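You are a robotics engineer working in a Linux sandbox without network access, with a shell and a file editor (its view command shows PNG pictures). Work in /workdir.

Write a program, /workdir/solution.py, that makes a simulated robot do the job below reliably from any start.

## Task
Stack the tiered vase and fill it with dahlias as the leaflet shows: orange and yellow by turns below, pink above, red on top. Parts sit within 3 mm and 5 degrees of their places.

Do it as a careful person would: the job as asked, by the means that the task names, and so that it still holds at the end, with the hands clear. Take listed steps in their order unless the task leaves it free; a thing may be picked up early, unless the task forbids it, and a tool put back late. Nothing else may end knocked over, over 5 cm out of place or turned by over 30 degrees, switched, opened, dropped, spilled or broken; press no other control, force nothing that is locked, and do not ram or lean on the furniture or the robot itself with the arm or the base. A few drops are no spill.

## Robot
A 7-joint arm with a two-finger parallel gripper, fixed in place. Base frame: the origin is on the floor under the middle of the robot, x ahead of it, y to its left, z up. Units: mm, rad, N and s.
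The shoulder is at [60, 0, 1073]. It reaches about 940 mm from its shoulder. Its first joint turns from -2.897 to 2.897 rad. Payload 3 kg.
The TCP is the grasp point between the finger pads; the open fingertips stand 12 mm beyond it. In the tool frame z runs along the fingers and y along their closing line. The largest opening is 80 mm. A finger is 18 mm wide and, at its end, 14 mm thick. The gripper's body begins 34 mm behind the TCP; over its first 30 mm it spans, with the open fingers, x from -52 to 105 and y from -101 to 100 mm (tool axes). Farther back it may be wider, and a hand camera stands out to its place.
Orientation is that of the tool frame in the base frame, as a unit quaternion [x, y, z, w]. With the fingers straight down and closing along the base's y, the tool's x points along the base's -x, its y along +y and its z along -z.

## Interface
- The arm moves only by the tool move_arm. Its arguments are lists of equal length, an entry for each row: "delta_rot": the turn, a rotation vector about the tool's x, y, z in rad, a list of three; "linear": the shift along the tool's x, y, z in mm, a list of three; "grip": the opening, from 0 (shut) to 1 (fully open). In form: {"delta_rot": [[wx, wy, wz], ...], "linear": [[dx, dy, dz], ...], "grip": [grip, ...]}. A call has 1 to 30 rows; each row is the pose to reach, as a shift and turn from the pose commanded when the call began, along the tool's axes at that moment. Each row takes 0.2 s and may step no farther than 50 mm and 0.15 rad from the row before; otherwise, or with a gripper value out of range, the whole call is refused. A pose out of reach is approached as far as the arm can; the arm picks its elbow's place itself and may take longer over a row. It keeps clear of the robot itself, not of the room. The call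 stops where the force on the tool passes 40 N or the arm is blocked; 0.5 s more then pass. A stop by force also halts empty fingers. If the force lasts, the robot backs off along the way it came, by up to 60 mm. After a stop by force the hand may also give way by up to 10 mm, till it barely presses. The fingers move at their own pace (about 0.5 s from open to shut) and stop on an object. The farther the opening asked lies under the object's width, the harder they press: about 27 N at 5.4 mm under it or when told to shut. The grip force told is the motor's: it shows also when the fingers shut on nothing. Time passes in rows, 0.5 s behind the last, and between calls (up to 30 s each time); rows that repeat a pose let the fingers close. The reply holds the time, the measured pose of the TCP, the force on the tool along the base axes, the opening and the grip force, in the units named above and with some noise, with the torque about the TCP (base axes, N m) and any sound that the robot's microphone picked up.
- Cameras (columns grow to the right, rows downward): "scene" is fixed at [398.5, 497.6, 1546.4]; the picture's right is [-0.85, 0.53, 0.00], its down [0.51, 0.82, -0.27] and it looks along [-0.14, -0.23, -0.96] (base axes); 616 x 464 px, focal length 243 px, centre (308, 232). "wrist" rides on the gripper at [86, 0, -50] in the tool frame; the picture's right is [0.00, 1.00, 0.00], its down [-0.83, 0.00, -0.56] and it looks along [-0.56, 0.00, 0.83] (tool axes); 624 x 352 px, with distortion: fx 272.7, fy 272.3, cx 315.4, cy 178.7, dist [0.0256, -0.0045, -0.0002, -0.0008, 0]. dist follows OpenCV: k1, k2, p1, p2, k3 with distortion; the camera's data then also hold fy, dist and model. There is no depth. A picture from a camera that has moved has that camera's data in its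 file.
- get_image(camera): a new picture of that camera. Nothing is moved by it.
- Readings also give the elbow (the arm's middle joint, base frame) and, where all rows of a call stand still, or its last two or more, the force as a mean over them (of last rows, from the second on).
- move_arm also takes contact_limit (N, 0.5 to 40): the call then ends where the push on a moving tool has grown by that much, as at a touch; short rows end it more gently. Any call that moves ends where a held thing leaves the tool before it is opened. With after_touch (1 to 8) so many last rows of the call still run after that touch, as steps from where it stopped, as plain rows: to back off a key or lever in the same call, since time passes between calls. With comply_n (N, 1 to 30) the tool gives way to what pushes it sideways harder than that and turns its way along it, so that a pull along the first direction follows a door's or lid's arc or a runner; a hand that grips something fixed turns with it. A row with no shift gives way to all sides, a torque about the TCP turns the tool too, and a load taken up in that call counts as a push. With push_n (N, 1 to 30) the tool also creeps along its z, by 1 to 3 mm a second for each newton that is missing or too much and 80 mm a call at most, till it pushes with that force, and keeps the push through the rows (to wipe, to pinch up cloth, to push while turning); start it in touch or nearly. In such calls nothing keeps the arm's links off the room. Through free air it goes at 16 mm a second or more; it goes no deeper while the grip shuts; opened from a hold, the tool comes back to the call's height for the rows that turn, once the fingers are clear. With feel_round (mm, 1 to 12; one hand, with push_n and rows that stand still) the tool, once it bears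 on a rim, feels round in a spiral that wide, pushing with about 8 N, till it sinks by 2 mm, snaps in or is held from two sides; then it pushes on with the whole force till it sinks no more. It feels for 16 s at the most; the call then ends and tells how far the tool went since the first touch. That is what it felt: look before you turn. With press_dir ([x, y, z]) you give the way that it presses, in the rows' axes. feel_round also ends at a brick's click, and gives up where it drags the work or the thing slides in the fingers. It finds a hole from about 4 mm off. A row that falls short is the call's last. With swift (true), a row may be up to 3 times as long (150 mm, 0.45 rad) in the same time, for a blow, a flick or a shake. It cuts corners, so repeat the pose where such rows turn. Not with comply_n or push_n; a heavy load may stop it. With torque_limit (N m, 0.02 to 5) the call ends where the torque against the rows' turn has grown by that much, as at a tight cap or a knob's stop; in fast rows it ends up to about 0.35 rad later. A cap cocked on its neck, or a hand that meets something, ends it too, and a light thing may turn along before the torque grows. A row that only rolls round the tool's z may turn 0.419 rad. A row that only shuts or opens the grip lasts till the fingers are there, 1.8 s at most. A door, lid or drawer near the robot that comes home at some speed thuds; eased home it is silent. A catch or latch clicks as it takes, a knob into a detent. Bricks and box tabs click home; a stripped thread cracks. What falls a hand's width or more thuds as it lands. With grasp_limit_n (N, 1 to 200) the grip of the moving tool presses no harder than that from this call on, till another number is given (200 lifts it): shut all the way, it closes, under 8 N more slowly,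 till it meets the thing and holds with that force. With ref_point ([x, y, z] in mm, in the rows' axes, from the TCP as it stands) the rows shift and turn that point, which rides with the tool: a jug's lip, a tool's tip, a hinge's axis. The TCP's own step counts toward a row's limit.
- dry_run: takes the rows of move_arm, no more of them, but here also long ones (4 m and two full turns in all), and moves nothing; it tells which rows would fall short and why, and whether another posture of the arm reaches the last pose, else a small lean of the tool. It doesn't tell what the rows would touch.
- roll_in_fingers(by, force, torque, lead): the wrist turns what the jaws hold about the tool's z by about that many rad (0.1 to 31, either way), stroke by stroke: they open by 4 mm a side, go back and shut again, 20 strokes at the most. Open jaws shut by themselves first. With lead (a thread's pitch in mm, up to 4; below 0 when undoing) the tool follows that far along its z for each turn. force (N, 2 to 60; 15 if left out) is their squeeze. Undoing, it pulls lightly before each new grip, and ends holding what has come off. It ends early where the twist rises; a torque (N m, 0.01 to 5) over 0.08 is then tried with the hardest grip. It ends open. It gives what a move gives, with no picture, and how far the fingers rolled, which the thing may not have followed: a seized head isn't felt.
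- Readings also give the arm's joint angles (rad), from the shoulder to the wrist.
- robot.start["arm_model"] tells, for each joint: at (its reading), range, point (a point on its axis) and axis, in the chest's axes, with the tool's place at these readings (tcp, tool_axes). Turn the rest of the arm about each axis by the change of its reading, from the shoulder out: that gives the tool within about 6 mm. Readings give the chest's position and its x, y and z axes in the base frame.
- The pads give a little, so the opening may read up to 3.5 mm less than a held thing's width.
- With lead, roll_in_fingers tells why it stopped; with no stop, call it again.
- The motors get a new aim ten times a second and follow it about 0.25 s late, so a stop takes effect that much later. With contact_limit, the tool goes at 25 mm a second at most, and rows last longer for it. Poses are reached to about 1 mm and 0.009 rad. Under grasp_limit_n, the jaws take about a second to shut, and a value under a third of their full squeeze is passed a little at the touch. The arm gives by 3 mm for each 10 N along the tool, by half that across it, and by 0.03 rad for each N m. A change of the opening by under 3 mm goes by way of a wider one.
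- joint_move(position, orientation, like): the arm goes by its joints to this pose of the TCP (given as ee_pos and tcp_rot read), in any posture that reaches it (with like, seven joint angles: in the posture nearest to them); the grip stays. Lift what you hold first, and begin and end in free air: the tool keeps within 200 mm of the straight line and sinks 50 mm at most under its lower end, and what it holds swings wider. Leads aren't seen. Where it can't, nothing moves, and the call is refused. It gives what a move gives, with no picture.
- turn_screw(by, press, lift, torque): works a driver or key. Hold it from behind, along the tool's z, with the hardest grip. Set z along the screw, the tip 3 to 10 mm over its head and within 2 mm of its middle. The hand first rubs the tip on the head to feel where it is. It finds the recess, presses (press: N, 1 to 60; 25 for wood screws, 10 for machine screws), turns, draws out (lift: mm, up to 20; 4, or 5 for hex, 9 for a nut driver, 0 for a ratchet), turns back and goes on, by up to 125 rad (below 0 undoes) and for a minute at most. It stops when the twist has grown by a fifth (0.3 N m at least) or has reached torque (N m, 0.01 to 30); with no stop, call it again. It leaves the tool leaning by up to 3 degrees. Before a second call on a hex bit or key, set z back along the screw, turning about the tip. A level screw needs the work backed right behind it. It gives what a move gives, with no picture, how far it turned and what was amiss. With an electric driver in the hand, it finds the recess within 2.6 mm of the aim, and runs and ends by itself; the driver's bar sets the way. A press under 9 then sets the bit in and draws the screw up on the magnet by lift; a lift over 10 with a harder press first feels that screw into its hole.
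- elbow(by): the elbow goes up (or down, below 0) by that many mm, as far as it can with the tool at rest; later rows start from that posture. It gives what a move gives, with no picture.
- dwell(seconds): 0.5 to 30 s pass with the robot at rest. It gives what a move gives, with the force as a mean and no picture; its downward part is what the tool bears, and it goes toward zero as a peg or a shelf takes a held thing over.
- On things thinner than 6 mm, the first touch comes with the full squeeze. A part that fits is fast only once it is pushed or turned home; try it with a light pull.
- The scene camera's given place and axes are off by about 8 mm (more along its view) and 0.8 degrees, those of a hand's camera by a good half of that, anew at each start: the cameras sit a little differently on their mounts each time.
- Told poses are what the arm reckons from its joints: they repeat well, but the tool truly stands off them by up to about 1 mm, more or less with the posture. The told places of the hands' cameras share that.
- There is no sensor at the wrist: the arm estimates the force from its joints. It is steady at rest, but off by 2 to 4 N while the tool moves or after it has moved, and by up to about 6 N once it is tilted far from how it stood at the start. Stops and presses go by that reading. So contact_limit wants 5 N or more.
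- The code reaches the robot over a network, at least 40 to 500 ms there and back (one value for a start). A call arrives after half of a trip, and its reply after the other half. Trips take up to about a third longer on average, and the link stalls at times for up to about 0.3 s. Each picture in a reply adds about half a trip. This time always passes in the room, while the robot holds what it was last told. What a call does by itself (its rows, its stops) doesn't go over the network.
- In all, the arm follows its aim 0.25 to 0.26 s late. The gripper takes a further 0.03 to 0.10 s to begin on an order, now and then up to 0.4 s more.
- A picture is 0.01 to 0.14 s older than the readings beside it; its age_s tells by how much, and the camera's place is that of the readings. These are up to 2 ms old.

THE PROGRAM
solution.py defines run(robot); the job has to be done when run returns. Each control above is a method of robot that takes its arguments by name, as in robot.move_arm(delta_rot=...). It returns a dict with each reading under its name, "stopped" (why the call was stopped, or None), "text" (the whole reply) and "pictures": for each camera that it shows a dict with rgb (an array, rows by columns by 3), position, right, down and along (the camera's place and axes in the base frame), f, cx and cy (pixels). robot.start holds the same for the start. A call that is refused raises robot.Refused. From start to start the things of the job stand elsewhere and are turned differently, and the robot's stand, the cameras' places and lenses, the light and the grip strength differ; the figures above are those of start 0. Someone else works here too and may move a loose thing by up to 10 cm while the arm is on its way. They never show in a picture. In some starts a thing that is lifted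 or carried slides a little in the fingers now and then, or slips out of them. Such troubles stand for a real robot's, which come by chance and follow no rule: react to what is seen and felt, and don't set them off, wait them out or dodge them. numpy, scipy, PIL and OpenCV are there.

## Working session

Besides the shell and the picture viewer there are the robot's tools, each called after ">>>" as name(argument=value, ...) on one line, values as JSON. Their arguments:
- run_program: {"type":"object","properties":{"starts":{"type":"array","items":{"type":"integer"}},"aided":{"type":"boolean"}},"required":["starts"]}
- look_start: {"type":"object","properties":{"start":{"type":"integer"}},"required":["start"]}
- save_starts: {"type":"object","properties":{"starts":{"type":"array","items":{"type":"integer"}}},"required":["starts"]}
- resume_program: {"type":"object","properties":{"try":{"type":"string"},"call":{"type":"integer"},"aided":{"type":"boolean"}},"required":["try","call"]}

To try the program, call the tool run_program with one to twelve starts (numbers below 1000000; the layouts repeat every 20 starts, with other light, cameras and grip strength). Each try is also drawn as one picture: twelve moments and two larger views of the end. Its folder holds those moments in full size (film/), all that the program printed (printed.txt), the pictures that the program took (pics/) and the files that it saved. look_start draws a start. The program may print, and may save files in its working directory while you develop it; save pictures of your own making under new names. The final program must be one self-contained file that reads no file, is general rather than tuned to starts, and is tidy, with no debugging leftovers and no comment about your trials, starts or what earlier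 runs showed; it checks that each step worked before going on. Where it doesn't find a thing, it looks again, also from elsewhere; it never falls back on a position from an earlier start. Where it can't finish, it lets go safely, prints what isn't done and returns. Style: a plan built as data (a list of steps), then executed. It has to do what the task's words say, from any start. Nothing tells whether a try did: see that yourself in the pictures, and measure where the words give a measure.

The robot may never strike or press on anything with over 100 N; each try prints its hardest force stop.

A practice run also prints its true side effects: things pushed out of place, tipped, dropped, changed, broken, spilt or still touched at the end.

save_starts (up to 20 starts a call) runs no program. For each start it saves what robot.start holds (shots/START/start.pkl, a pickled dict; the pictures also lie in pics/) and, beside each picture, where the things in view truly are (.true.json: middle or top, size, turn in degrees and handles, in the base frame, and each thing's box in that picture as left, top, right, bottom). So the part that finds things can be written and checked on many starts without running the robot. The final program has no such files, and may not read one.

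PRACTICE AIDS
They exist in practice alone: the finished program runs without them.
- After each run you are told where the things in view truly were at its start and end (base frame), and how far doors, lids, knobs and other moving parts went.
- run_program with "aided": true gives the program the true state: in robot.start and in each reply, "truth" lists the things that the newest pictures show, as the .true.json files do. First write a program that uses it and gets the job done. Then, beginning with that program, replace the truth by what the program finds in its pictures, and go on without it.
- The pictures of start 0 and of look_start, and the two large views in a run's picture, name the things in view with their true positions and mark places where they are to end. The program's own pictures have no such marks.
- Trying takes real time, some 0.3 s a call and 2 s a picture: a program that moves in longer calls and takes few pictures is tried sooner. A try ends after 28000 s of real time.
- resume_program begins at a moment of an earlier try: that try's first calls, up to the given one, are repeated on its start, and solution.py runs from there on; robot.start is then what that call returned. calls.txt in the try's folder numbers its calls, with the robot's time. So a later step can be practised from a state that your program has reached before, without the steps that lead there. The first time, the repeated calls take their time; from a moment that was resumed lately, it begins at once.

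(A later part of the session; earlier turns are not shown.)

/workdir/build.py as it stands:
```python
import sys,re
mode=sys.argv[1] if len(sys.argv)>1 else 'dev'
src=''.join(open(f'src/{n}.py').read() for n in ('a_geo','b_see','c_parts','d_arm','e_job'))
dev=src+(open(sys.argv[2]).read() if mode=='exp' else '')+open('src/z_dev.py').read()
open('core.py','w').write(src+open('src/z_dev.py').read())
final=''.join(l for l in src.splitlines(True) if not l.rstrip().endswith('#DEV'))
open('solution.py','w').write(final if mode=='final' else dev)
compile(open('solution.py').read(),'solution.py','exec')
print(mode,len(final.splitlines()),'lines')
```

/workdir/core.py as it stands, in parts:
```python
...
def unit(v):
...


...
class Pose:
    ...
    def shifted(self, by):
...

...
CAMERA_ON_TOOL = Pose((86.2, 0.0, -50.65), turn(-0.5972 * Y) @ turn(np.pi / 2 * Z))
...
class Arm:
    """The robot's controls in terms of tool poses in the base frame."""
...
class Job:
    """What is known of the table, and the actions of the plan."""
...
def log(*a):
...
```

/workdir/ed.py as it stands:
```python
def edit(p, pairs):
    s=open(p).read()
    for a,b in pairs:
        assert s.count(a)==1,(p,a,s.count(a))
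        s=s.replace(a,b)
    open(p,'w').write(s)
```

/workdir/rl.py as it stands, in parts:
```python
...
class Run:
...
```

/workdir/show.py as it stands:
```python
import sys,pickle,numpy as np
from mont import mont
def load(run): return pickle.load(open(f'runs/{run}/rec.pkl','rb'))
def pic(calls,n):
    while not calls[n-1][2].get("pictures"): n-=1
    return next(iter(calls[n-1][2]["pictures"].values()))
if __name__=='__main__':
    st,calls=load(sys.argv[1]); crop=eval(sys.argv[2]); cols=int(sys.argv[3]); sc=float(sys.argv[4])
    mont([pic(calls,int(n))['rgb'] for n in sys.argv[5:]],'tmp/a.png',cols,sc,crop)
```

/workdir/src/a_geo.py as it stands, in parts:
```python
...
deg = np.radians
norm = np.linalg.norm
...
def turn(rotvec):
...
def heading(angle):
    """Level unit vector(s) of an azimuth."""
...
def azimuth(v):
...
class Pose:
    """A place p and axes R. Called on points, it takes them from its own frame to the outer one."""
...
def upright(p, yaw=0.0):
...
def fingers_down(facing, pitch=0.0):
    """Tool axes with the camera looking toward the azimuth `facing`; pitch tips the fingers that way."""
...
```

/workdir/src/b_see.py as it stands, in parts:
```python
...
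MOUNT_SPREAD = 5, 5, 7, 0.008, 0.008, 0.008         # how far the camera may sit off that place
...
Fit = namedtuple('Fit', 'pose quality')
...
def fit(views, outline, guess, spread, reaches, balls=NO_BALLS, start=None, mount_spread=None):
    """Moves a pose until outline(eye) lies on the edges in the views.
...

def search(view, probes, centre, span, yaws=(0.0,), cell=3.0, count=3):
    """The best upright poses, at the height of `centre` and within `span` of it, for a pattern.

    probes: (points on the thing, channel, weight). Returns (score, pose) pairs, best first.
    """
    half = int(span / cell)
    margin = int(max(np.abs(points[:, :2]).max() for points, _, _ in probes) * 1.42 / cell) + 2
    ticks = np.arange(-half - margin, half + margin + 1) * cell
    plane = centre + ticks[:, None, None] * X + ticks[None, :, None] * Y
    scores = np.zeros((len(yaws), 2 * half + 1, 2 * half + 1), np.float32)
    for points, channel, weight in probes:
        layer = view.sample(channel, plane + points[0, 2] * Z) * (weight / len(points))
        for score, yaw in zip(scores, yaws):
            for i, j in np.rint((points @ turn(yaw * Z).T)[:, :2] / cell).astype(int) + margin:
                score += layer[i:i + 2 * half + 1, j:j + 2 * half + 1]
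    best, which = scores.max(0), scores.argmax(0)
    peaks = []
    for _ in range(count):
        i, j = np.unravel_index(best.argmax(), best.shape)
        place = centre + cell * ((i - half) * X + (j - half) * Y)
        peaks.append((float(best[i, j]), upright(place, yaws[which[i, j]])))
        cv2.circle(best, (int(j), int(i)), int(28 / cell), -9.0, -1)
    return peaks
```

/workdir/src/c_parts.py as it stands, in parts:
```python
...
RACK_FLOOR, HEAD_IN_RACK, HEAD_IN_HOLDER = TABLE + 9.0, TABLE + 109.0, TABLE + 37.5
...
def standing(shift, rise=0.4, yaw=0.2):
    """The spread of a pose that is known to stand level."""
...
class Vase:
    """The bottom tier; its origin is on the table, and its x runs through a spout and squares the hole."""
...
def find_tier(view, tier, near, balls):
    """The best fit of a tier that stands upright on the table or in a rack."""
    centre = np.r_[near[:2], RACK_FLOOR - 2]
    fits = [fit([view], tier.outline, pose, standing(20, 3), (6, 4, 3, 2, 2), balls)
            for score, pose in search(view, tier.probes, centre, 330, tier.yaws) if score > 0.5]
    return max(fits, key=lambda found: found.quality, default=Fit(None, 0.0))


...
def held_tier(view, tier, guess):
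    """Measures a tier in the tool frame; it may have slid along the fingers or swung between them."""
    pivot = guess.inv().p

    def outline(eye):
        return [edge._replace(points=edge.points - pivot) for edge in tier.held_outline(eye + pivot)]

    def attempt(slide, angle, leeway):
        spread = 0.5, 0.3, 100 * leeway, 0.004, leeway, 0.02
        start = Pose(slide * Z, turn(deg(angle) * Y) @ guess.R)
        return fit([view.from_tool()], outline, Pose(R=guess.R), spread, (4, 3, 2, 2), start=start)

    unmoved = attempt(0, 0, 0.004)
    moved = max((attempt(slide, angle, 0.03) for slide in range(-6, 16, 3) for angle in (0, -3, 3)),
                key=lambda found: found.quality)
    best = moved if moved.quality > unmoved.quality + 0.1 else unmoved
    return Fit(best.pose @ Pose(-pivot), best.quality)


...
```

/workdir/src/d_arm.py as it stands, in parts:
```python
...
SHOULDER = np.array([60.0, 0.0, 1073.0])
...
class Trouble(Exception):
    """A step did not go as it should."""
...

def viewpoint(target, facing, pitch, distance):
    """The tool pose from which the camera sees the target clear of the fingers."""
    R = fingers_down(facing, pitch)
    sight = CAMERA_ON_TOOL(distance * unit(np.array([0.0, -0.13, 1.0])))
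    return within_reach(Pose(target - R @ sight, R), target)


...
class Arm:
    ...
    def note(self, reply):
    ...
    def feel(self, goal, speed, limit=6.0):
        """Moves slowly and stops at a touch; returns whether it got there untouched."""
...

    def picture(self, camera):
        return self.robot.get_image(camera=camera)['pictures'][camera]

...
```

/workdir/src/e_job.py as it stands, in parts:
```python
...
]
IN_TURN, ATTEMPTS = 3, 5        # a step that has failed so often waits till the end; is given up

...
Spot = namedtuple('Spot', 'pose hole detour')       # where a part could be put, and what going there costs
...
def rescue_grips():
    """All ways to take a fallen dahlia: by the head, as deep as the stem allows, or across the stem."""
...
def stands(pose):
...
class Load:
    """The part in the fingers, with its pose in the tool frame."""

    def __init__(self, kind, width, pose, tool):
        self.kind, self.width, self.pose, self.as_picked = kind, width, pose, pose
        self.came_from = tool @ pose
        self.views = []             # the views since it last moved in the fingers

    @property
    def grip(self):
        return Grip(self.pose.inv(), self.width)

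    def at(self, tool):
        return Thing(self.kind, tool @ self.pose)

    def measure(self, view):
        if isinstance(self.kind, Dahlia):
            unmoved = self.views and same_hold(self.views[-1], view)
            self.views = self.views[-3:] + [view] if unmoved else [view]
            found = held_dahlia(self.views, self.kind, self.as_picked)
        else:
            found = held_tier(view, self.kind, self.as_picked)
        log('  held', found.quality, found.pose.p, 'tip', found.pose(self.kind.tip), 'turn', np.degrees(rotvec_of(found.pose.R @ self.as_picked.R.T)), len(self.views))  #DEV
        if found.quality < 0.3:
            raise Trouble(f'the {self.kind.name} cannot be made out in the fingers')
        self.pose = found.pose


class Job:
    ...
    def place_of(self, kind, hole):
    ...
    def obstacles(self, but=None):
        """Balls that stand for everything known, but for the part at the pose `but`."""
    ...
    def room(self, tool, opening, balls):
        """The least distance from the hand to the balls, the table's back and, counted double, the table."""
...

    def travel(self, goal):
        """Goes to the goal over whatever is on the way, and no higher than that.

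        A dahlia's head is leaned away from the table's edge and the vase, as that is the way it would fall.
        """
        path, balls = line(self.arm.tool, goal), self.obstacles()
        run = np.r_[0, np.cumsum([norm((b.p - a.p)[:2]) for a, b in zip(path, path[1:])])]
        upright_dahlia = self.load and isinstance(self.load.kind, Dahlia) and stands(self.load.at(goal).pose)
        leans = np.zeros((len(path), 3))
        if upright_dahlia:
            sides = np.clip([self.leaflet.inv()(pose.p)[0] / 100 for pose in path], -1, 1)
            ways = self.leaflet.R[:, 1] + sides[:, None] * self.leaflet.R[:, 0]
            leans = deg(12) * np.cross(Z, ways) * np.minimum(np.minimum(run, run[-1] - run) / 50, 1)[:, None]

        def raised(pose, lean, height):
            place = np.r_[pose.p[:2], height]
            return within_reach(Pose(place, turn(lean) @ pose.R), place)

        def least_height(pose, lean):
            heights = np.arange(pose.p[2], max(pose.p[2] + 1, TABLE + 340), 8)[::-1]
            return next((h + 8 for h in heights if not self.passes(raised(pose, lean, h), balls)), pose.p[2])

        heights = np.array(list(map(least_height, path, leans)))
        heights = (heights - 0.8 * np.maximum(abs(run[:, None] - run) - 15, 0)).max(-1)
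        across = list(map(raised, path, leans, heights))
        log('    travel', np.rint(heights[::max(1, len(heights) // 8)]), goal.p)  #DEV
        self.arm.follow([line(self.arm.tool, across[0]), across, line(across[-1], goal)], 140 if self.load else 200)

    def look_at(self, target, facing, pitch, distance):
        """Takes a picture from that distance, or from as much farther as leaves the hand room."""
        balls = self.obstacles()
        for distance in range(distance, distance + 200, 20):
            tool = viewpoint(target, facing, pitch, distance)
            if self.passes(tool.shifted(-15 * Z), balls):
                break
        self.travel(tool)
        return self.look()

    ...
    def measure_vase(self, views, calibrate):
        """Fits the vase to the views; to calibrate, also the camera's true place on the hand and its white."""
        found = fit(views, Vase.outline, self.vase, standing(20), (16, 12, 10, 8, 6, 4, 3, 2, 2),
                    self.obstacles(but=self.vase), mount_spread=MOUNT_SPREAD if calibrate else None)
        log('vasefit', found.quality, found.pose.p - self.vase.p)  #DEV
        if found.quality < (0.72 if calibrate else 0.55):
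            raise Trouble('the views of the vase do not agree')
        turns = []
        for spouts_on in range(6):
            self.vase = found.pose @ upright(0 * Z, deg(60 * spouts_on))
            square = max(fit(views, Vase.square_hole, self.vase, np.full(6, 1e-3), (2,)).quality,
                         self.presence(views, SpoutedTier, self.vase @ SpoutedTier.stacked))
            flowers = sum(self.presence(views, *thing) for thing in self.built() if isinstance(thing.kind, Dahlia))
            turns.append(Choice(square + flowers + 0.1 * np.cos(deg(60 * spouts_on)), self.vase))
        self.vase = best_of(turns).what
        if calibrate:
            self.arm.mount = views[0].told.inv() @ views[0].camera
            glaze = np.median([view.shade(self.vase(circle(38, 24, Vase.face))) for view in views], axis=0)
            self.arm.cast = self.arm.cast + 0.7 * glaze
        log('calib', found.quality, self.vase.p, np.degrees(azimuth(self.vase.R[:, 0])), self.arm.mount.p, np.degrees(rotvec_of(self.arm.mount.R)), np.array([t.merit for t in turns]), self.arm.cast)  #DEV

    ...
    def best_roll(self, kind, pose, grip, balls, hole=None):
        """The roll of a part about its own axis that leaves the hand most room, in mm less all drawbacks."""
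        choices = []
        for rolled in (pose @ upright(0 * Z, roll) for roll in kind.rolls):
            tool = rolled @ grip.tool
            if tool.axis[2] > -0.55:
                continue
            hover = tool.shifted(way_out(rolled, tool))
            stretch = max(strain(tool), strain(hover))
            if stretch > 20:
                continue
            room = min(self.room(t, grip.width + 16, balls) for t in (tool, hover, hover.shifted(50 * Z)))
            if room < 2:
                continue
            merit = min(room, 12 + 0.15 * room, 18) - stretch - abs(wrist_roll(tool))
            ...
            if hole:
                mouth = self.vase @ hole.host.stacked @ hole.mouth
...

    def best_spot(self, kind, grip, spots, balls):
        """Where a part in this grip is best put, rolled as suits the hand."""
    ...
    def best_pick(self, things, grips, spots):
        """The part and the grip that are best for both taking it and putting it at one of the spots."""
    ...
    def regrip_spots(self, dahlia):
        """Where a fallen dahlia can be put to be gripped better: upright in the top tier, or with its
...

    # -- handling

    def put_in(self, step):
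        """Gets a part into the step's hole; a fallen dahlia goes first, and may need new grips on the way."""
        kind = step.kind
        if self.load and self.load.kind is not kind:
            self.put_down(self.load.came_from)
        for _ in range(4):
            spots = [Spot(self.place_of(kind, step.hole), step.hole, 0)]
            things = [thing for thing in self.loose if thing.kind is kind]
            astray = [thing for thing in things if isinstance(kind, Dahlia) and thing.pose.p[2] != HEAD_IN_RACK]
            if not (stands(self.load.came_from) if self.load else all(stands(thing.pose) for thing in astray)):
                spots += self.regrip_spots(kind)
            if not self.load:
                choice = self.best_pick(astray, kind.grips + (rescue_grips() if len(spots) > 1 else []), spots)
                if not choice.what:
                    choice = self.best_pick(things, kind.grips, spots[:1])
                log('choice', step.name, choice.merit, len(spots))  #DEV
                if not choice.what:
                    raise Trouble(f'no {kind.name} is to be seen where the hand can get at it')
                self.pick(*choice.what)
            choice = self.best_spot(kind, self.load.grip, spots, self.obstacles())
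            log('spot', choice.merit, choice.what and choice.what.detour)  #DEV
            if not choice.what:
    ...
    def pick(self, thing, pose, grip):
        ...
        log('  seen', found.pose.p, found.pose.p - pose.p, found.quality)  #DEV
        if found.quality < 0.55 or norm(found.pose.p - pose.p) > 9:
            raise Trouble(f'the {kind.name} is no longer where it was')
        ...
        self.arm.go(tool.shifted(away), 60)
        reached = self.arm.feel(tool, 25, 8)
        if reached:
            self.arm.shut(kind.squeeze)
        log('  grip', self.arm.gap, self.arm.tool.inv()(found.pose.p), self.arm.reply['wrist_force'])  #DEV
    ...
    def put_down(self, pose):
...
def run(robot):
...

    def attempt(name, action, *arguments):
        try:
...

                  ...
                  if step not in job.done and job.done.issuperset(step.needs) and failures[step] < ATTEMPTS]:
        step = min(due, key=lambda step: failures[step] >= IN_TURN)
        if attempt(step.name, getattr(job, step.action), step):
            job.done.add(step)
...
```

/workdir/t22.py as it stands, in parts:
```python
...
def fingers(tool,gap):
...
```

```bash
cd /workdir && python - <<'E'
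from ed import edit
edit('src/d_arm.py',[("""    def picture(self, camera):
""","""    def is_twisted(self):
        \"\"\"Whether the upper arm or the forearm has rolled so far that a joint may run out of travel.\"\"\"
        joints = np.abs(self.reply['joint angles'])
        return joints[2] > 1.3 or joints[4] > 1.8

    def untwist(self):
        \"\"\"Takes up the plain posture for the tool's pose; the hand needs free air all round.\"\"\"
        plain = [azimuth(self.tool.p - SHOULDER), 0.0, 0.0, 2.0, 0.0, 1.2, 0.0]
        log('untwist', self.reply['joint angles'])  #DEV
        self.note(self.robot.joint_move(position=list(self.reply['ee_pos']),
                                        orientation=list(self.reply['tcp_rot']), like=plain))
        log('   ->', self.reply['joint angles'])  #DEV

    def picture(self, camera):
""")])
edit('src/e_job.py',[("""    def travel(self, goal):
        \"\"\"Goes to the goal over whatever is on the way, and no higher than that.
""","""    def travel(self, goal):
        if self.arm.is_twisted():
            facing = azimuth(self.arm.tool.p - SHOULDER)
            self.cross_to(Pose(SHOULDER + 450 * heading(facing) + 130 * Z, fingers_down(facing)))
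            self.arm.untwist()
        self.cross_to(goal)

    def cross_to(self, goal):
        \"\"\"Goes to the goal over whatever is on the way, and no higher than that.
"""),
("""        found = fit(views, Vase.outline, self.vase, standing(20), (16, 12, 10, 8, 6, 4, 3, 2, 2),
                    self.obstacles(but=self.vase), mount_spread=MOUNT_SPREAD if calibrate else None)
""","""        balls, reaches = self.obstacles(but=self.vase), (16, 12, 10, 8, 6, 4, 3, 2, 2)
        if calibrate:
            found = fit(views, Vase.outline, self.vase, standing(20), reaches, balls, mount_spread=MOUNT_SPREAD)
        else:
            found = best_fit(fit(views, Vase.outline, self.vase.rolled(yaw), standing(20), reaches, balls)
                             for yaw in deg([0, 20, -20]))
"""),
("self.vase = found.pose @ upright(0 * Z, deg(60 * spouts_on))","self.vase = found.pose.rolled(deg(60 * spouts_on))"),
("for rolled in (pose @ upright(0 * Z, roll) for roll in kind.rolls):","for rolled in map(pose.rolled, kind.rolls):"),
("""    def put_in(self, step):
        \"\"\"Gets a part into the step's hole; a fallen dahlia goes first, and may need new grips on the way.\"\"\"
        kind = step.kind
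        if self.load and self.load.kind is not kind:
            self.put_down(self.load.came_from)
        for _ in range(4):
            spots = [Spot(self.place_of(kind, step.hole), step.hole, 0)]
            things = [thing for thing in self.loose if thing.kind is kind]
            astray = [thing for thing in things if isinstance(kind, Dahlia) and thing.pose.p[2] != HEAD_IN_RACK]
            if not (stands(self.load.came_from) if self.load else all(stands(thing.pose) for thing in astray)):
                spots += self.regrip_spots(kind)
            if not self.load:
                choice = self.best_pick(astray, kind.grips + (rescue_grips() if len(spots) > 1 else []), spots)
                if not choice.what:
                    choice = self.best_pick(things, kind.grips, spots[:1])
                log('choice', step.name, choice.merit, len(spots))  #DEV
                if not choice.what:
                    raise Trouble(f'no {kind.name} is to be seen where the hand can get at it')
                self.pick(*choice.what)
            choice = self.best_spot(kind, self.load.grip, spots, self.obstacles())
""","""    def put_in(self, step):
        \"\"\"Gets a part into the step's hole; a dahlia that has fallen may need new grips on the way.\"\"\"
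        kind = step.kind
        if self.load and self.load.kind is not kind:
            self.put_down(self.load.came_from)
        for _ in range(6):
            if not self.load:
                pick = self.pick_for(step)
                if not pick:
                    raise Trouble(f'no {kind.name} is to be seen where the hand can get at it')
                self.pick(*pick)
            choice = self.best_spot(kind, self.load.grip, self.spots_for(step, [self.load.came_from]), self.obstacles())
"""),
("""    # -- handling
""","""    def spots_for(self, step, poses):
        \"\"\"Where the step's part, taken from one of these poses, may go next.\"\"\"
        spots = [Spot(self.place_of(step.kind, step.hole), step.hole, 0)]
        return spots if all(map(stands, poses)) else spots + self.regrip_spots(step.kind)

    def pick_for(self, step):
        \"\"\"The part to take for a step, its pose rolled to suit, and the grip; None if there is no way.

        A dahlia that is out of its rack goes first, while the vase still leaves the hand room.
        \"\"\"
        things = [thing for thing in self.loose if thing.kind is step.kind]
        astray = [thing for thing in things if isinstance(thing.kind, Dahlia) and thing.pose.p[2] != HEAD_IN_RACK]
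        spots = self.spots_for(step, [thing.pose for thing in astray])
        choice = self.best_pick(astray, step.kind.grips + (rescue_grips() if len(spots) > 1 else []), spots)
        if not choice.what:
            choice = self.best_pick(things, step.kind.grips, spots[:1])
        log('choice', step.name, choice.merit, len(spots))  #DEV
        return choice.what

    # -- handling
"""),
("if found.quality < 0.55 or norm(found.pose.p - pose.p) > 9:","if found.quality < 0.45 or norm(found.pose.p - pose.p) > 9:"),
("""        reached = self.arm.feel(tool, 25, 8)
""","""        self.arm.feel(tool, 25, 8)
        reached = norm(self.arm.tool.p - tool.p) < 10       # a holder's rim may stop the fingers a little short
"""),
("""        step = min(due, key=lambda step: failures[step] >= IN_TURN)
""","""        step = next((step for step in due if failures[step] < IN_TURN or not step.hole or job.pick_for(step)), due[0])
"""),
("IN_TURN, ATTEMPTS = 3, 5        # a step that has failed so often waits till the end; is given up",
 "IN_TURN, ATTEMPTS = 2, 6        # a step that has failed so often waits till there is a way; is given up"),
])
edit('src/a_geo.py',[("""    @property
    def axis(self):
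""","""    def rolled(self, angle):
        return Pose(self.p, self.R @ turn(angle * Z))

    @property
    def axis(self):
""")])
edit('src/b_see.py',[("""def search(view,""","""def best_fit(fits):
    return max(fits, key=lambda found: found.quality, default=Fit(None, 0.0))


def search(view,""")])
edit('src/c_parts.py',[("""    fits = [fit([view], tier.outline, pose, standing(20, 3), (6, 4, 3, 2, 2), balls)
            for score, pose in search(view, tier.probes, centre, 330, tier.yaws) if score > 0.5]
    return max(fits, key=lambda found: found.quality, default=Fit(None, 0.0))
""","""    return best_fit(fit([view], tier.outline, pose, standing(20, 3), (6, 4, 3, 2, 2), balls)
                    for score, pose in search(view, tier.probes, centre, 330, tier.yaws) if score > 0.5)
"""),
("""    moved = max((attempt(slide, angle, 0.03) for slide in range(-6, 16, 3) for angle in (0, -3, 3)),
                key=lambda found: found.quality)
""","""    moved = best_fit(attempt(slide, angle, 0.03) for slide in range(-6, 16, 3) for angle in (0, -3, 3))
""")])
E
python build.py dev
```

```text
dev 1452 lines
```

```bash
cd /workdir && cat > x_move.py <<'E'

# ---- practice harness: makes the program's belief wrong, as if things had been moved; one forced untwist
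_M = dict(n=0, p=0)
_insert0, _pick0, _tw0 = Job.insert, Job.pick, Arm.is_twisted
def _insert(self, hole, pose):
    _M['n'] += 1
    if _M['n'] in (1, 3, 7, 14):
        out = unit((pose.p - self.vase.p) * (1, 1, 0) + 1e-3 * -self.leaflet.R[:, 1])
        shift = {1: 73, 3: 30, 7: 80, 14: 12}[_M['n']] * out
        if _M['n'] == 7: _M['tw'] = True
        log('DROP shift', shift)
        self.vase = self.vase.shifted(shift); pose = pose.shifted(shift)
    _insert0(self, hole, pose)
def _pick(self, thing, pose, grip):
    _M['p'] += 1
    if _M['p'] in (2, 6):
        shift = 50 * self.leaflet.R[:, 1]
        log('DROP shift pick', shift)
        pose = pose.shifted(shift)
    _pick0(self, thing, pose, grip)
Job.insert, Job.pick = _insert, _pick
Arm.is_twisted = lambda self: _M.pop('tw', False) or _tw0(self)
E
python build.py exp x_move.py
```

```text
exp 1452 lines
```

>>> run_program(starts=[12,15], aided=true)

```text
start 12: the program ran to its end; ended at 756 s after 426 calls; force stops 0; side effects: none; picture: runs/019_start12/film.png
truly, at the start (base frame, mm): tiered vase middle [304.0, 547.0, 793.0], turned 0.0 degrees; spouted tier middle [123.0, 525.0, 811.0], turned -4.0 degrees; top tier middle [467.0, 465.0, 798.0], turned 5.0 degrees; orange dahlia middle [535.0, 534.0, 829.0], turned 5.0 degrees; yellow dahlia middle [-79.0, 510.0, 829.0], turned -4.0 degrees; orange dahlia middle [-8.0, 595.0, 829.0], turned -4.0 degrees; yellow dahlia middle [611.0, 453.0, 829.0], turned 5.0 degrees; orange dahlia middle [676.0, 460.0, 829.0], turned 5.0 degrees; yellow dahlia middle [-74.0, 599.0, 829.0], turned -4.0 degrees; pink dahlia middle [59.0, 591.0, 829.0], turned -4.0 degrees; pink dahlia middle [-11.0, 509.0, 829.0], turned -4.0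 degrees; pink dahlia middle [667.0, 545.0, 829.0], turned 5.0 degrees; pink dahlia middle [543.0, 444.0, 829.0], turned 5.0 degrees; red dahlia middle [603.0, 544.0, 829.0], turned 5.0 degrees; long dahlia rack middle [39.0, 550.0, 781.0], turned -4.0 degrees; leaflet middle [267.0, 786.0, 893.0], turned -2.0 degrees
truly, at the end (base frame, mm): tiered vase middle [304.0, 547.0, 793.0], turned 0.0 degrees; spouted tier middle [303.0, 548.0, 842.0], turned -90.0 degrees; top tier middle [304.0, 548.0, 903.0], turned 94.0 degrees; orange dahlia middle [391.0, 547.0, 835.0], turned 136.0 degrees; yellow dahlia middle [217.0, 548.0, 835.0], turned -13.0 degrees; orange dahlia middle [261.0, 623.0, 835.0], turned -65.0 degrees; yellow dahlia middle [348.0, 623.0, 835.0], turned -17.0 degrees; orange dahlia middle [260.0, 472.0, 835.0], turned 155.0 degrees; yellow dahlia middle [347.0, 471.0, 835.0], turned -65.0 degrees; pink dahlia middle [268.0, 584.0, 881.0], turned -59.0 degrees; pink dahlia middle [268.0, 513.0, 881.0], turned 82.0 degrees; pink dahlia middle [339.0, 512.0, 881.0], turned 99.0 degrees; pink dahlia middle [339.0, 583.0, 881.0], turned -31.0 degrees; red dahlia middle [304.0, 546.0, 949.0], turned 25.0 degrees; leaflet middle [267.0, 786.0, 893.0], turned -2.0 degrees; short dahlia rack middle [565.0, 494.0, 781.0], turned 5.0 degrees
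stack the spouted tier: the vase is not where it was
stack the top tier: the top tier is no longer where it was
stack the top tier: the spouted tier is not where it was
orange dahlia into lower spout 3: the orange dahlia is no longer where it was
orange dahlia into lower spout 3: the vase is not where it was
pink dahlia into upper spout 3: the spouted tier is not where it was
The vase is stacked and filled.

start 15: the program ran to its end; ended at 741 s after 427 calls; force stops 0; side effects: none; picture: runs/019_start15/film.png
truly, at the start (base frame, mm): tiered vase middle [271.0, 533.0, 793.0], turned -14.0 degrees; spouted tier middle [60.0, 531.0, 811.0], turned 4.0 degrees; top tier middle [481.0, 478.0, 798.0], turned -1.0 degrees; orange dahlia middle [556.0, 539.0, 829.0], turned -1.0 degrees; yellow dahlia middle [-138.0, 490.0, 829.0], turned 4.0 degrees; orange dahlia middle [-79.0, 584.0, 829.0], turned 4.0 degrees; yellow dahlia middle [623.0, 452.0, 829.0], turned -1.0 degrees; orange dahlia middle [689.0, 452.0, 829.0], turned -1.0 degrees; yellow dahlia middle [-145.0, 579.0, 829.0], turned 4.0 degrees; pink dahlia middle [-13.0, 589.0, 829.0], turned 4.0 degrees; pink dahlia middle [-71.0, 498.0, 829.0], turned 4.0 degrees; pink dahlia middle [688.0, 538.0, 829.0], turned -1.0 degrees; pink dahlia middle [555.0, 449.0, 829.0], turned -1.0 degrees; red dahlia middle [624.0, 543.0, 829.0], turned -1.0 degrees; short dahlia rack middle [581.0, 497.0, 781.0], turned -1.0 degrees
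truly, at the end (base frame, mm): tiered vase middle [271.0, 533.0, 793.0], turned -14.0 degrees; spouted tier middle [271.0, 533.0, 842.0], turned -104.0 degrees; top tier middle [271.0, 532.0, 903.0], turned 76.0 degrees; orange dahlia middle [356.0, 512.0, 835.0], turned 6.0 degrees; yellow dahlia middle [186.0, 554.0, 835.0], turned -20.0 degrees; orange dahlia middle [247.0, 616.0, 835.0], turned -79.0 degrees; yellow dahlia middle [332.0, 595.0, 835.0], turned 47.0 degrees; orange dahlia middle [210.0, 470.0, 835.0], turned -72.0 degrees; yellow dahlia middle [295.0, 449.0, 835.0], turned -61.0 degrees; pink dahlia middle [245.0, 576.0, 881.0], turned -75.0 degrees; pink dahlia middle [227.0, 507.0, 881.0], turned 65.0 degrees; pink dahlia middle [297.0, 490.0, 881.0], turned 86.0 degrees; pink dahlia middle [314.0, 558.0, 881.0], turned -50.0 degrees; red dahlia middle [268.0, 531.0, 948.0], turned 25.0 degrees; leaflet middle [275.0, 768.0, 893.0], turned -2.0 degrees; short dahlia rack middle [581.0, 497.0, 781.0], turned -1.0 degrees
stack the spouted tier: the vase is not where it was
stack the top tier: the top tier is no longer where it was
stack the top tier: the spouted tier is not where it was
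orange dahlia into lower spout 3: the orange dahlia is no longer where it was
orange dahlia into lower spout 3: the vase is not where it was
pink dahlia into upper spout 3: the spouted tier is not where it was
The vase is stacked and filled.
```

```bash
cd /workdir; python st.py '019*' | cut -c1-260; grep -h -A1 untwist runs/019*/log.txt
```

```text
019_start12 sight [1.45, 1.67, 1.47, 1.44, 1.52, 1.41, 1.45, 1.3] vf [0.87, 0.63, 0.87, 0.9, 0.89, 0.88, 0.71, 0.84] stock ['4', '12', '4', '4', '4', '6', '2'] seen 0.03 seen_off 8.7 held 0.72 vase 0.06 tier 0.05 after 0.78 final [0.64, 0.7, 0.72] slide 1 choi
       30 TROUBLE stack the spouted tier the vase is not where it was
       80 TROUBLE stack the top tier the top tier is no longer where it was
      110 TROUBLE stack the top tier the spouted tier is not where it was
      182 TROUBLE orange dahlia into lower spout 3 the orange dahlia is no longer where it was
      214 TROUBLE orange dahlia into lower spout 3 the vase is not where it was
      286 STOP stopped in row 6: the force on the tool changed by as much as was asked; the commanded pose now lies on the row's line, as far along as the tool got [255.5, 463.
      352 TROUBLE pink dahlia into upper spout 3 the spouted tier is not where it was
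      396 STOP stopped in row 6: the force on the tool changed by as much as was asked; the commanded pose now lies on the row's line, as far along as the tool got [343.7, 508.
019_start15 sight [1.58, 1.27, 1.14, 1.32, 1.31, 1.39, 1.35, 1.37, 1.32] vf [0.86, 0.64, 0.9, 0.89, 0.88, 0.89, 0.74, 0.87] stock ['4', '12', '4', '4', '4', '6', '2'] seen 0.0 seen_off 18.9 held 0.84 vase 0.04 tier 0.06 after 0.85 final [0.59, 0.62, 0.75] slid
       30 TROUBLE stack the spouted tier the vase is not where it was
       82 TROUBLE stack the top tier the top tier is no longer where it was
      112 TROUBLE stack the top tier the spouted tier is not where it was
      182 TROUBLE orange dahlia into lower spout 3 the orange dahlia is no longer where it was
      214 TROUBLE orange dahlia into lower spout 3 the vase is not where it was
      286 STOP stopped in row 6: the force on the tool changed by as much as was asked; the commanded pose now lies on the row's line, as far along as the tool got [203.8, 463.
      352 TROUBLE pink dahlia into upper spout 3 the spouted tier is not where it was
211 untwist [2.391, -0.429, -0.583, 2.091, -0.229, 1.421, 0.197]
212    -> [1.63, -0.344, 0.045, 2.096, 0.016, 1.393, -0.017]
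--
211 untwist [1.789, -0.351, 0.012, 2.105, 0.005, 1.384, -0.005]
212    -> [1.749, -0.351, 0.047, 2.105, 0.016, 1.384, -0.016]
```

```bash
cd /workdir && cat rl.py | head -40; sed -n '/^ 30 TROUBLE/,/^ 70/p' runs/019_start15/log.txt | grep -v "presence\|head\|travel" | head -30 | cut -c1-200; python - <<'E'
from rl import *
r=Run('019_start15')
ims=[rp['pictures']['wrist']['rgb'] for n,kw,rp in r.calls[30:52] if n=='get_image' and kw['camera']=='wrist'][:8]
from PIL import Image
Image.fromarray(np.vstack([np.hstack(ims[i:i+2]) for i in range(0,8,2)])).save('tmp/a.png')
E
```

```text
from core import *
from show import *
import re,ast,glob,os
np.set_printoptions(precision=2,suppress=True,linewidth=200)
class Run:
    def __init__(s,run):
        s.name=run; s.start,s.calls=load(run); s.lines=[l.rstrip() for l in open(f'runs/{run}/log.txt')]
        c=[l for l in s.lines if ' calib ' in l][-1]; v=[ast.literal_eval(x) for x in re.findall(r'\[[^\]]*\]',c)]
        s.mount=Pose(v[1],turn(deg(v[2]))); s.cast=np.array(v[4])
    def view(s,n): return View(pic(s.calls,n),s.mount,s.cast)
    def truth(s,n):
        while not s.calls[n-1][2].get('pictures'): n-=1
        return s.calls[n-1][2].get('truth')
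    def events(s):
        for l in s.lines:
            w=l.split()
            if len(w)>1 and w[0].isdigit(): yield int(w[0]),w[1],w[2:],[np.array(ast.literal_eval(x)) for x in re.findall(r"\[[-0-9.e]+(?:, [-0-9.e]+)*\]",l)]
def runs(pat): return [os.path.basename(p) for p in sorted(glob.glob('runs/'+pat))]
 30 TROUBLE stack the spouted tier the vase is not where it was
 36 sighting 1.27 [261.9, 537.64, 759.97] 32.00
 38 sighting 1.14 [267.9, 525.64, 759.97] 44.00
 46 vasefit 0.64 [2.38, 6.85, 0.09]
 46 calib 0.64 [270.28, 532.48, 760.05] -14.00 [3.22, -0.62, 1.78] [-0.1, -0.22, 0.24] [0.95, 0.36, 0.22, 0.75, 0.26, 0.32] [-0.02, -0.03]
 48     tier top tier 0.30 [327.32, 588.44, 766.92]
 50     tier top tier 0.66 [479.22, 479.96, 766.4]
```

View /workdir/tmp/a.png

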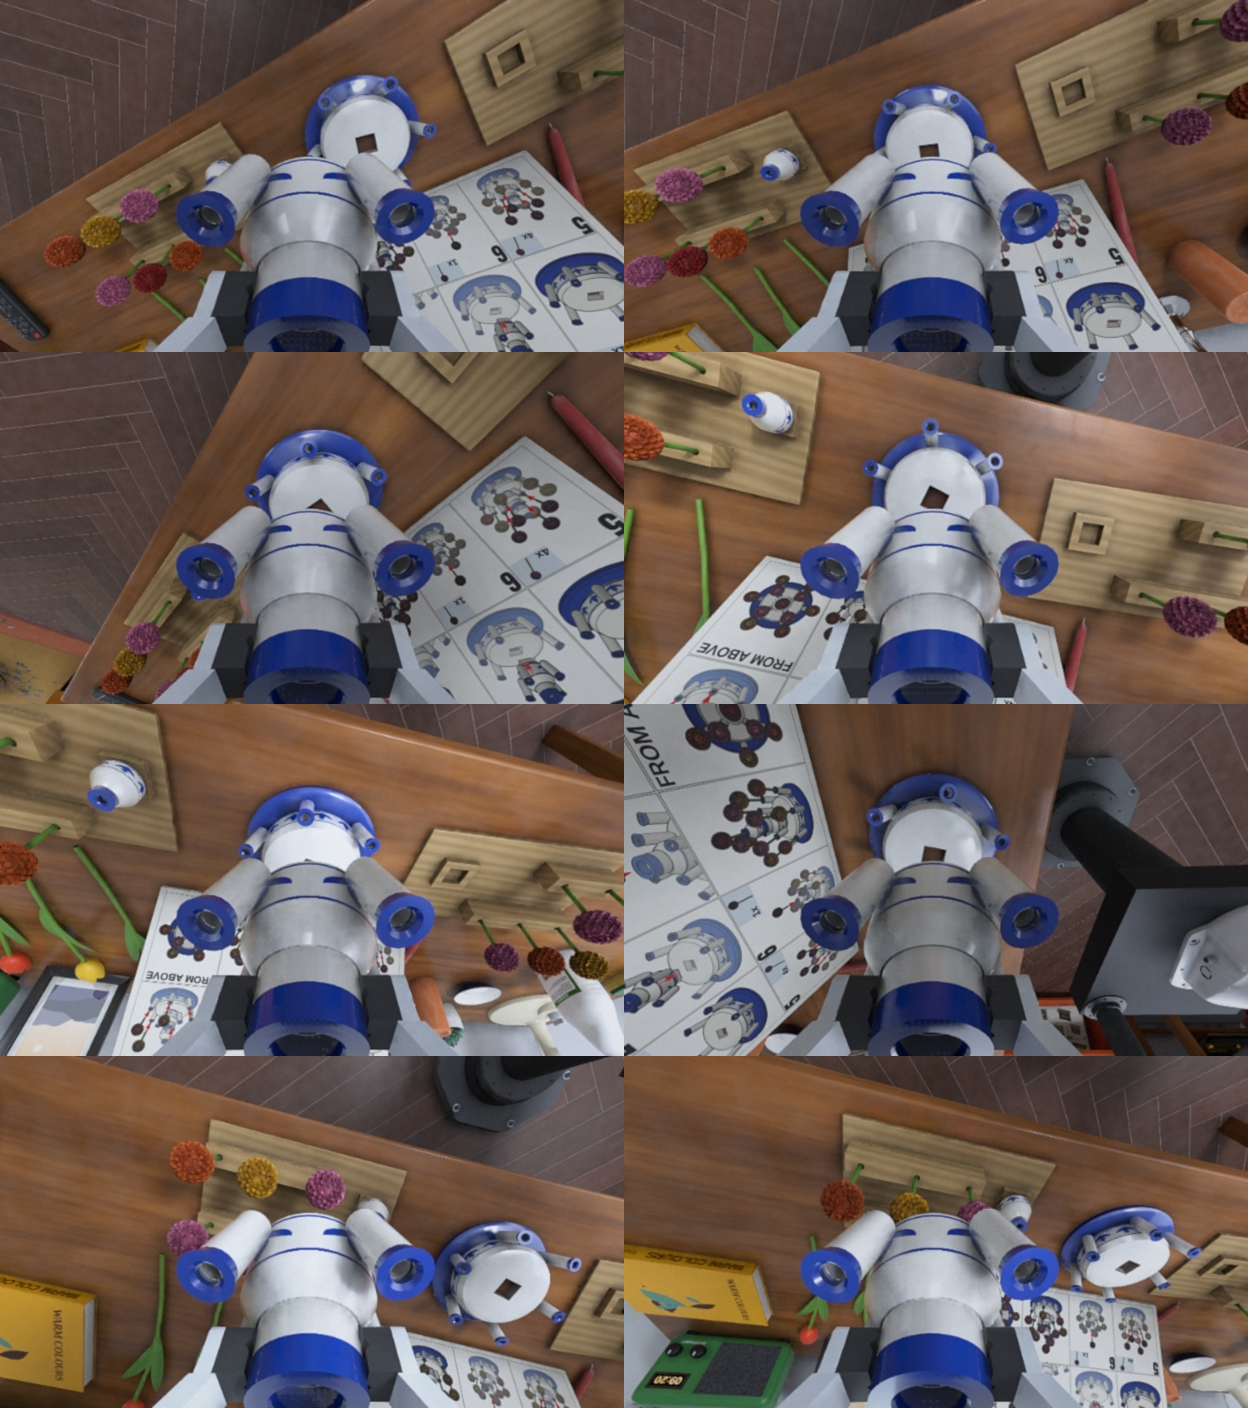

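```bash
cd /workdir && python - <<'E'
from ed import edit
edit('src/d_arm.py',[('''def viewpoint(target, facing, pitch, distance):
    """The tool pose from which the camera sees the target clear of the fingers."""
    R = fingers_down(facing, pitch)
    sight = CAMERA_ON_TOOL(distance * unit(np.array([0.0, -0.13, 1.0])))
''','''def viewpoint(target, facing, pitch, distance, loaded):
    """The tool pose from which the camera sees the target clear of the fingers and their load."""
    R = fingers_down(facing, pitch)
    sight = CAMERA_ON_TOOL(distance * unit(Z - (0.34 if loaded else 0.13) * Y))
''')])
edit('src/e_job.py',[("viewpoint(target, facing, pitch, distance)","viewpoint(target, facing, pitch, distance, self.load is not None)")])
E
cat > x_mix.py <<'E'

# ---- practice harness: wrong belief with tiers in hand + tier releases
_M = dict(n=0)
_insert0 = Job.insert
def _insert(self, hole, pose):
    _M['n'] += 1
    if _M['n'] in (1, 5):
        out = unit((pose.p - self.vase.p) * (1, 1, 0) + 1e-3 * heading(self.vase.p[0] * 7.7))
        shift = {1: 98, 5: 90}[_M['n']] * out
        log('DROP shift', shift)
        self.vase = self.vase.shifted(shift); pose = pose.shifted(shift)
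    _insert0(self, hole, pose)
Job.insert = _insert
E
sed 's/^_CFG = .*/_CFG = dict(p_flower=0.15, p_tier=0.6, seed=3, most=3)/' x_slip.py >> x_mix.py; python build.py exp x_mix.py
```

```text
exp 1452 lines
```

>>> run_program(starts=[14,17,18,19], aided=true)

```text
start 14: the program ran to its end; ended at 619 s after 320 calls; force stops 0; side effects: none; picture: runs/020_start14/film.png
truly, at the start (base frame, mm): tiered vase middle [573.0, 181.0, 793.0], turned -28.0 degrees; spouted tier middle [388.0, 322.0, 811.0], turned -43.0 degrees; top tier middle [661.0, 7.0, 798.0], turned -42.0 degrees; orange dahlia middle [757.0, 4.0, 829.0], turned -42.0 degrees; yellow dahlia middle [222.0, 439.0, 829.0], turned -43.0 degrees; orange dahlia middle [332.0, 460.0, 829.0], turned -43.0 degrees; yellow dahlia middle [750.0, -106.0, 829.0], turned -42.0 degrees; orange dahlia middle [800.0, -150.0, 829.0], turned -42.0 degrees; yellow dahlia middle [283.0, 505.0, 829.0], turned -43.0 degrees; pink dahlia middle [380.0, 415.0, 829.0], turned -43.0 degrees; pink dahlia middle [274.0, 395.0, 829.0], turned -43.0 degrees; pink dahlia middle [856.0, -84.0, 829.0], turned -42.0 degrees; pink dahlia middle [697.0, -63.0, 829.0], turned -42.0 degrees; red dahlia middle [811.0, -39.0, 829.0], turned -42.0 degrees; long dahlia rack middle [339.0, 395.0, 781.0], turned -43.0 degrees; spray bottle middle [297.0, 735.0, 895.0], turned -115.0 degrees
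truly, at the end (base frame, mm): tiered vase middle [573.0, 181.0, 793.0], turned -28.0 degrees; spouted tier middle [572.0, 180.0, 842.0], turned -118.0 degrees; top tier middle [532.0, 35.0, 780.0], turned -37.0 degrees; orange dahlia middle [757.0, 4.0, 829.0], turned -42.0 degrees; yellow dahlia middle [222.0, 439.0, 829.0], turned -43.0 degrees; orange dahlia middle [332.0, 460.0, 829.0], turned -43.0 degrees; yellow dahlia middle [750.0, -106.0, 829.0], turned -42.0 degrees; orange dahlia middle [801.0, -149.0, 829.0], turned -42.0 degrees; yellow dahlia middle [283.0, 505.0, 829.0], turned -43.0 degrees; pink dahlia middle [380.0, 414.0, 829.0], turned -43.0 degrees; pink dahlia middle [274.0, 395.0, 829.0], turned -43.0 degrees; pink dahlia middle [856.0, -84.0, 829.0], turned -42.0 degrees; pink dahlia middle [697.0, -63.0, 829.0], turned -42.0 degrees; red dahlia middle [811.0, -39.0, 829.0], turned -42.0 degrees; long dahlia rack middle [339.0, 395.0, 781.0], turned -43.0 degrees; spray bottle middle [297.0, 735.0, 895.0], turned -115.0 degrees
stack the spouted tier: let go for practice
stack the top tier: let go for practice
stack the top tier: no top tier is to be seen where the hand can get at it
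stack the top tier: no top tier is to be seen where the hand can get at it
stack the top tier: no top tier is to be seen where the hand can get at it
stack the top tier: no top tier is to be seen where the hand can get at it
stack the top tier: no top tier is to be seen where the hand can get at it
Not done: stack the top tier; orange dahlia into lower spout 1; yellow dahlia into lower spout 2; orange dahlia into lower spout 3; yellow dahlia into lower spout 4; orange dahlia into lower spout 5; yellow dahlia into lower spout 6; pink dahlia into upper spout 1; pink dahlia into upper spout 2; pink dahlia into upper spout 3; pink dahlia into upper spout 4; red dahlia on top; check the finished vase

start 17: the program ran to its end; ended at 511 s after 316 calls; force stops 0; side effects: none; picture: runs/020_start17/film.png
truly, at the start (base frame, mm): tiered vase middle [557.0, 175.0, 793.0], turned -47.0 degrees; spouted tier middle [372.0, 303.0, 811.0], turned -44.0 degrees; top tier middle [674.0, 0.0, 798.0], turned -44.0 degrees; orange dahlia middle [770.0, -6.0, 829.0], turned -44.0 degrees; yellow dahlia middle [208.0, 421.0, 829.0], turned -44.0 degrees; orange dahlia middle [318.0, 441.0, 829.0], turned -44.0 degrees; yellow dahlia middle [760.0, -116.0, 829.0], turned -44.0 degrees; orange dahlia middle [809.0, -161.0, 829.0], turned -44.0 degrees; yellow dahlia middle [270.0, 487.0, 829.0], turned -44.0 degrees; pink dahlia middle [366.0, 395.0, 829.0], turned -44.0 degrees; pink dahlia middle [260.0, 377.0, 829.0], turned -44.0 degrees; pink dahlia middle [866.0, -97.0, 829.0], turned -44.0 degrees; pink dahlia middle [709.0, -71.0, 829.0], turned -44.0 degrees; red dahlia middle [823.0, -50.0, 829.0], turned -44.0 degrees; leaflet middle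 [727.0, 361.0, 893.0], turned -45.0 degrees; long dahlia rack middle [325.0, 376.0, 781.0], turned -44.0 degrees
truly, at the end (base frame, mm): tiered vase middle [557.0, 175.0, 793.0], turned -47.0 degrees; spouted tier middle [557.0, 176.0, 842.0], turned -137.0 degrees; top tier middle [584.0, 135.0, 836.0], turned 21.0 degrees; orange dahlia middle [770.0, -6.0, 829.0], turned -44.0 degrees; yellow dahlia middle [208.0, 421.0, 829.0], turned -44.0 degrees; orange dahlia middle [318.0, 441.0, 829.0], turned -44.0 degrees; yellow dahlia middle [760.0, -116.0, 829.0], turned -44.0 degrees; orange dahlia middle [809.0, -161.0, 829.0], turned -44.0 degrees; yellow dahlia middle [270.0, 487.0, 829.0], turned -44.0 degrees; pink dahlia middle [366.0, 395.0, 829.0], turned -44.0 degrees; pink dahlia middle [260.0, 377.0, 829.0], turned -44.0 degrees; pink dahlia middle [866.0, -97.0, 829.0], turned -44.0 degrees; pink dahlia middle [709.0, -71.0, 829.0], turned -44.0 degrees; red dahlia middle [823.0, -50.0, 829.0], turned -44.0 degrees; long dahlia rack middle [325.0, 376.0, 781.0], turned -44.0 degrees; spray bottle middle [297.0, 735.0, 895.0], turned -115.0 degrees
truly, parts that move: spray bottle trigger turns from 0 (shut) to 20 (open) degrees: -0 at the start, -0 to -0 on the way, -0 at the end
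stack the spouted tier: the vase is not where it was
stack the top tier: let go for practice
stack the top tier: no top tier is to be seen where the hand can get at it
stack the top tier: no top tier is to be seen where the hand can get at it
stack the top tier: no top tier is to be seen where the hand can get at it
stack the top tier: no top tier is to be seen where the hand can get at it
stack the top tier: no top tier is to be seen where the hand can get at it
Not done: stack the top tier; orange dahlia into lower spout 1; yellow dahlia into lower spout 2; orange dahlia into lower spout 3; yellow dahlia into lower spout 4; orange dahlia into lower spout 5; yellow dahlia into lower spout 6; pink dahlia into upper spout 1; pink dahlia into upper spout 2; pink dahlia into upper spout 3; pink dahlia into upper spout 4; red dahlia on top; check the finished vase

start 18: the program ran to its end; ended at 639 s after 325 calls; force stops 0; side effects: none; picture: runs/020_start18/film.png
truly, at the start (base frame, mm): tiered vase middle [254.0, 573.0, 793.0], turned 5.0 degrees; spouted tier middle [67.0, 524.0, 811.0], turned -4.0 degrees; top tier middle [488.0, 465.0, 798.0], turned 3.0 degrees; orange dahlia middle [559.0, 531.0, 829.0], turned 3.0 degrees; yellow dahlia middle [-135.0, 509.0, 829.0], turned -4.0 degrees; orange dahlia middle [-63.0, 595.0, 829.0], turned -4.0 degrees; yellow dahlia middle [632.0, 448.0, 829.0], turned 3.0 degrees; orange dahlia middle [698.0, 452.0, 829.0], turned 3.0 degrees; yellow dahlia middle [-129.0, 599.0, 829.0], turned -4.0 degrees; pink dahlia middle [3.0, 591.0, 829.0], turned -4.0 degrees; pink dahlia middle [-67.0, 508.0, 829.0], turned -4.0 degrees; pink dahlia middle [691.0, 537.0, 829.0], turned 3.0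 degrees; pink dahlia middle [564.0, 441.0, 829.0], turned 3.0 degrees; red dahlia middle [627.0, 538.0, 829.0], turned 3.0 degrees
truly, at the end (base frame, mm): tiered vase middle [254.0, 573.0, 793.0], turned 5.0 degrees; spouted tier middle [253.0, 573.0, 842.0], turned -85.0 degrees; top tier middle [526.0, 436.0, 791.0], turned 65.0 degrees; orange dahlia middle [559.0, 531.0, 829.0], turned 3.0 degrees; yellow dahlia middle [-135.0, 509.0, 829.0], turned -4.0 degrees; orange dahlia middle [-63.0, 595.0, 829.0], turned -4.0 degrees; yellow dahlia middle [632.0, 448.0, 829.0], turned 3.0 degrees; orange dahlia middle [698.0, 452.0, 829.0], turned 3.0 degrees; yellow dahlia middle [-129.0, 599.0, 829.0], turned -4.0 degrees; pink dahlia middle [3.0, 591.0, 829.0], turned -4.0 degrees; pink dahlia middle [-66.0, 508.0, 829.0], turned -4.0 degrees; pink dahlia middle [691.0, 537.0, 829.0], turned 3.0 degrees; pink dahlia middle [564.0, 441.0, 829.0], turned 3.0 degrees; red dahlia middle [627.0, 538.0, 829.0], turned 3.0 degrees; long dahlia rack middle [-16.0, 549.0, 781.0], turned -4.0 degrees; spray bottle middle [-310.0, 730.0, 895.0], turned -70.0 degrees
truly, parts that move: spray bottle trigger turns from 0 (shut) to 20 (open) degrees: -0 at the start, -0 to -0 on the way, -0 at the end
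stack the spouted tier: the vase is not where it was
stack the top tier: let go for practice
stack the top tier: no top tier is to be seen where the hand can get at it
stack the top tier: no top tier is to be seen where the hand can get at it
stack the top tier: no top tier is to be seen where the hand can get at it
stack the top tier: no top tier is to be seen where the hand can get at it
stack the top tier: no top tier is to be seen where the hand can get at it
Not done: stack the top tier; orange dahlia into lower spout 1; yellow dahlia into lower spout 2; orange dahlia into lower spout 3; yellow dahlia into lower spout 4; orange dahlia into lower spout 5; yellow dahlia into lower spout 6; pink dahlia into upper spout 1; pink dahlia into upper spout 2; pink dahlia into upper spout 3; pink dahlia into upper spout 4; red dahlia on top; check the finished vase

start 19: the program ran to its end; ended at 425 s after 267 calls; force stops 0; side effects: none; picture: runs/020_start19/film.png
truly, at the start (base frame, mm): tiered vase middle [271.0, 518.0, 793.0], turned 10.0 degrees; spouted tier middle [64.0, 532.0, 811.0], turned -1.0 degrees; top tier middle [440.0, 482.0, 798.0], turned -5.0 degrees; orange dahlia middle [519.0, 538.0, 829.0], turned -5.0 degrees; yellow dahlia middle [-137.0, 507.0, 829.0], turned -1.0 degrees; orange dahlia middle [-70.0, 596.0, 829.0], turned -1.0 degrees; yellow dahlia middle [580.0, 446.0, 829.0], turned -5.0 degrees; orange dahlia middle [645.0, 441.0, 829.0], turned -5.0 degrees; yellow dahlia middle [-136.0, 597.0, 829.0], turned -1.0 degrees; pink dahlia middle [-3.0, 595.0, 829.0], turned -1.0 degrees; pink dahlia middle [-69.0, 510.0, 829.0], turned -1.0 degrees; pink dahlia middle [651.0, 527.0, 829.0], turned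 -5.0 degrees; pink dahlia middle [511.0, 449.0, 829.0], turned -5.0 degrees; red dahlia middle [587.0, 537.0, 829.0], turned -5.0 degrees; short dahlia rack middle [541.0, 494.0, 781.0], turned -5.0 degrees; leaflet middle [266.0, 799.0, 893.0], turned -2.0 degrees
truly, at the end (base frame, mm): tiered vase middle [271.0, 518.0, 793.0], turned 10.0 degrees; spouted tier middle [174.0, 630.0, 796.0], turned -39.0 degrees; top tier middle [440.0, 482.0, 798.0], turned -5.0 degrees; orange dahlia middle [519.0, 538.0, 829.0], turned -5.0 degrees; yellow dahlia middle [-137.0, 507.0, 829.0], turned -1.0 degrees; orange dahlia middle [-70.0, 596.0, 829.0], turned -1.0 degrees; yellow dahlia middle [580.0, 446.0, 829.0], turned -5.0 degrees; orange dahlia middle [645.0, 441.0, 829.0], turned -5.0 degrees; yellow dahlia middle [-136.0, 597.0, 829.0], turned -1.0 degrees; pink dahlia middle [-3.0, 595.0, 829.0], turned -1.0 degrees; pink dahlia middle [-69.0, 510.0, 829.0], turned -1.0 degrees; pink dahlia middle [651.0, 527.0, 829.0], turned -5.0 degrees; pink dahlia middle [511.0, 449.0, 829.0], turned -5.0 degrees; red dahlia middle [587.0, 537.0, 829.0], turned -5.0 degrees; long dahlia rack middle [-21.0, 553.0, 781.0], turned -1.0 degrees; spray bottle middle [-310.0, 730.0, 895.0], turned -70.0 degrees
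truly, parts that move: spray bottle trigger turns from 0 (shut) to 20 (open) degrees: -0 at the start, -0 to -0 on the way, -0 at the end
stack the spouted tier: let go for practice
stack the spouted tier: no spouted tier is to be seen where the hand can get at it
stack the spouted tier: no spouted tier is to be seen where the hand can get at it
stack the spouted tier: no spouted tier is to be seen where the hand can get at it
stack the spouted tier: no spouted tier is to be seen where the hand can get at it
stack the spouted tier: no spouted tier is to be seen where the hand can get at it
Not done: stack the spouted tier; stack the top tier; orange dahlia into lower spout 1; yellow dahlia into lower spout 2; orange dahlia into lower spout 3; yellow dahlia into lower spout 4; orange dahlia into lower spout 5; yellow dahlia into lower spout 6; pink dahlia into upper spout 1; pink dahlia into upper spout 2; pink dahlia into upper spout 3; pink dahlia into upper spout 4; red dahlia on top; check the finished vase
```

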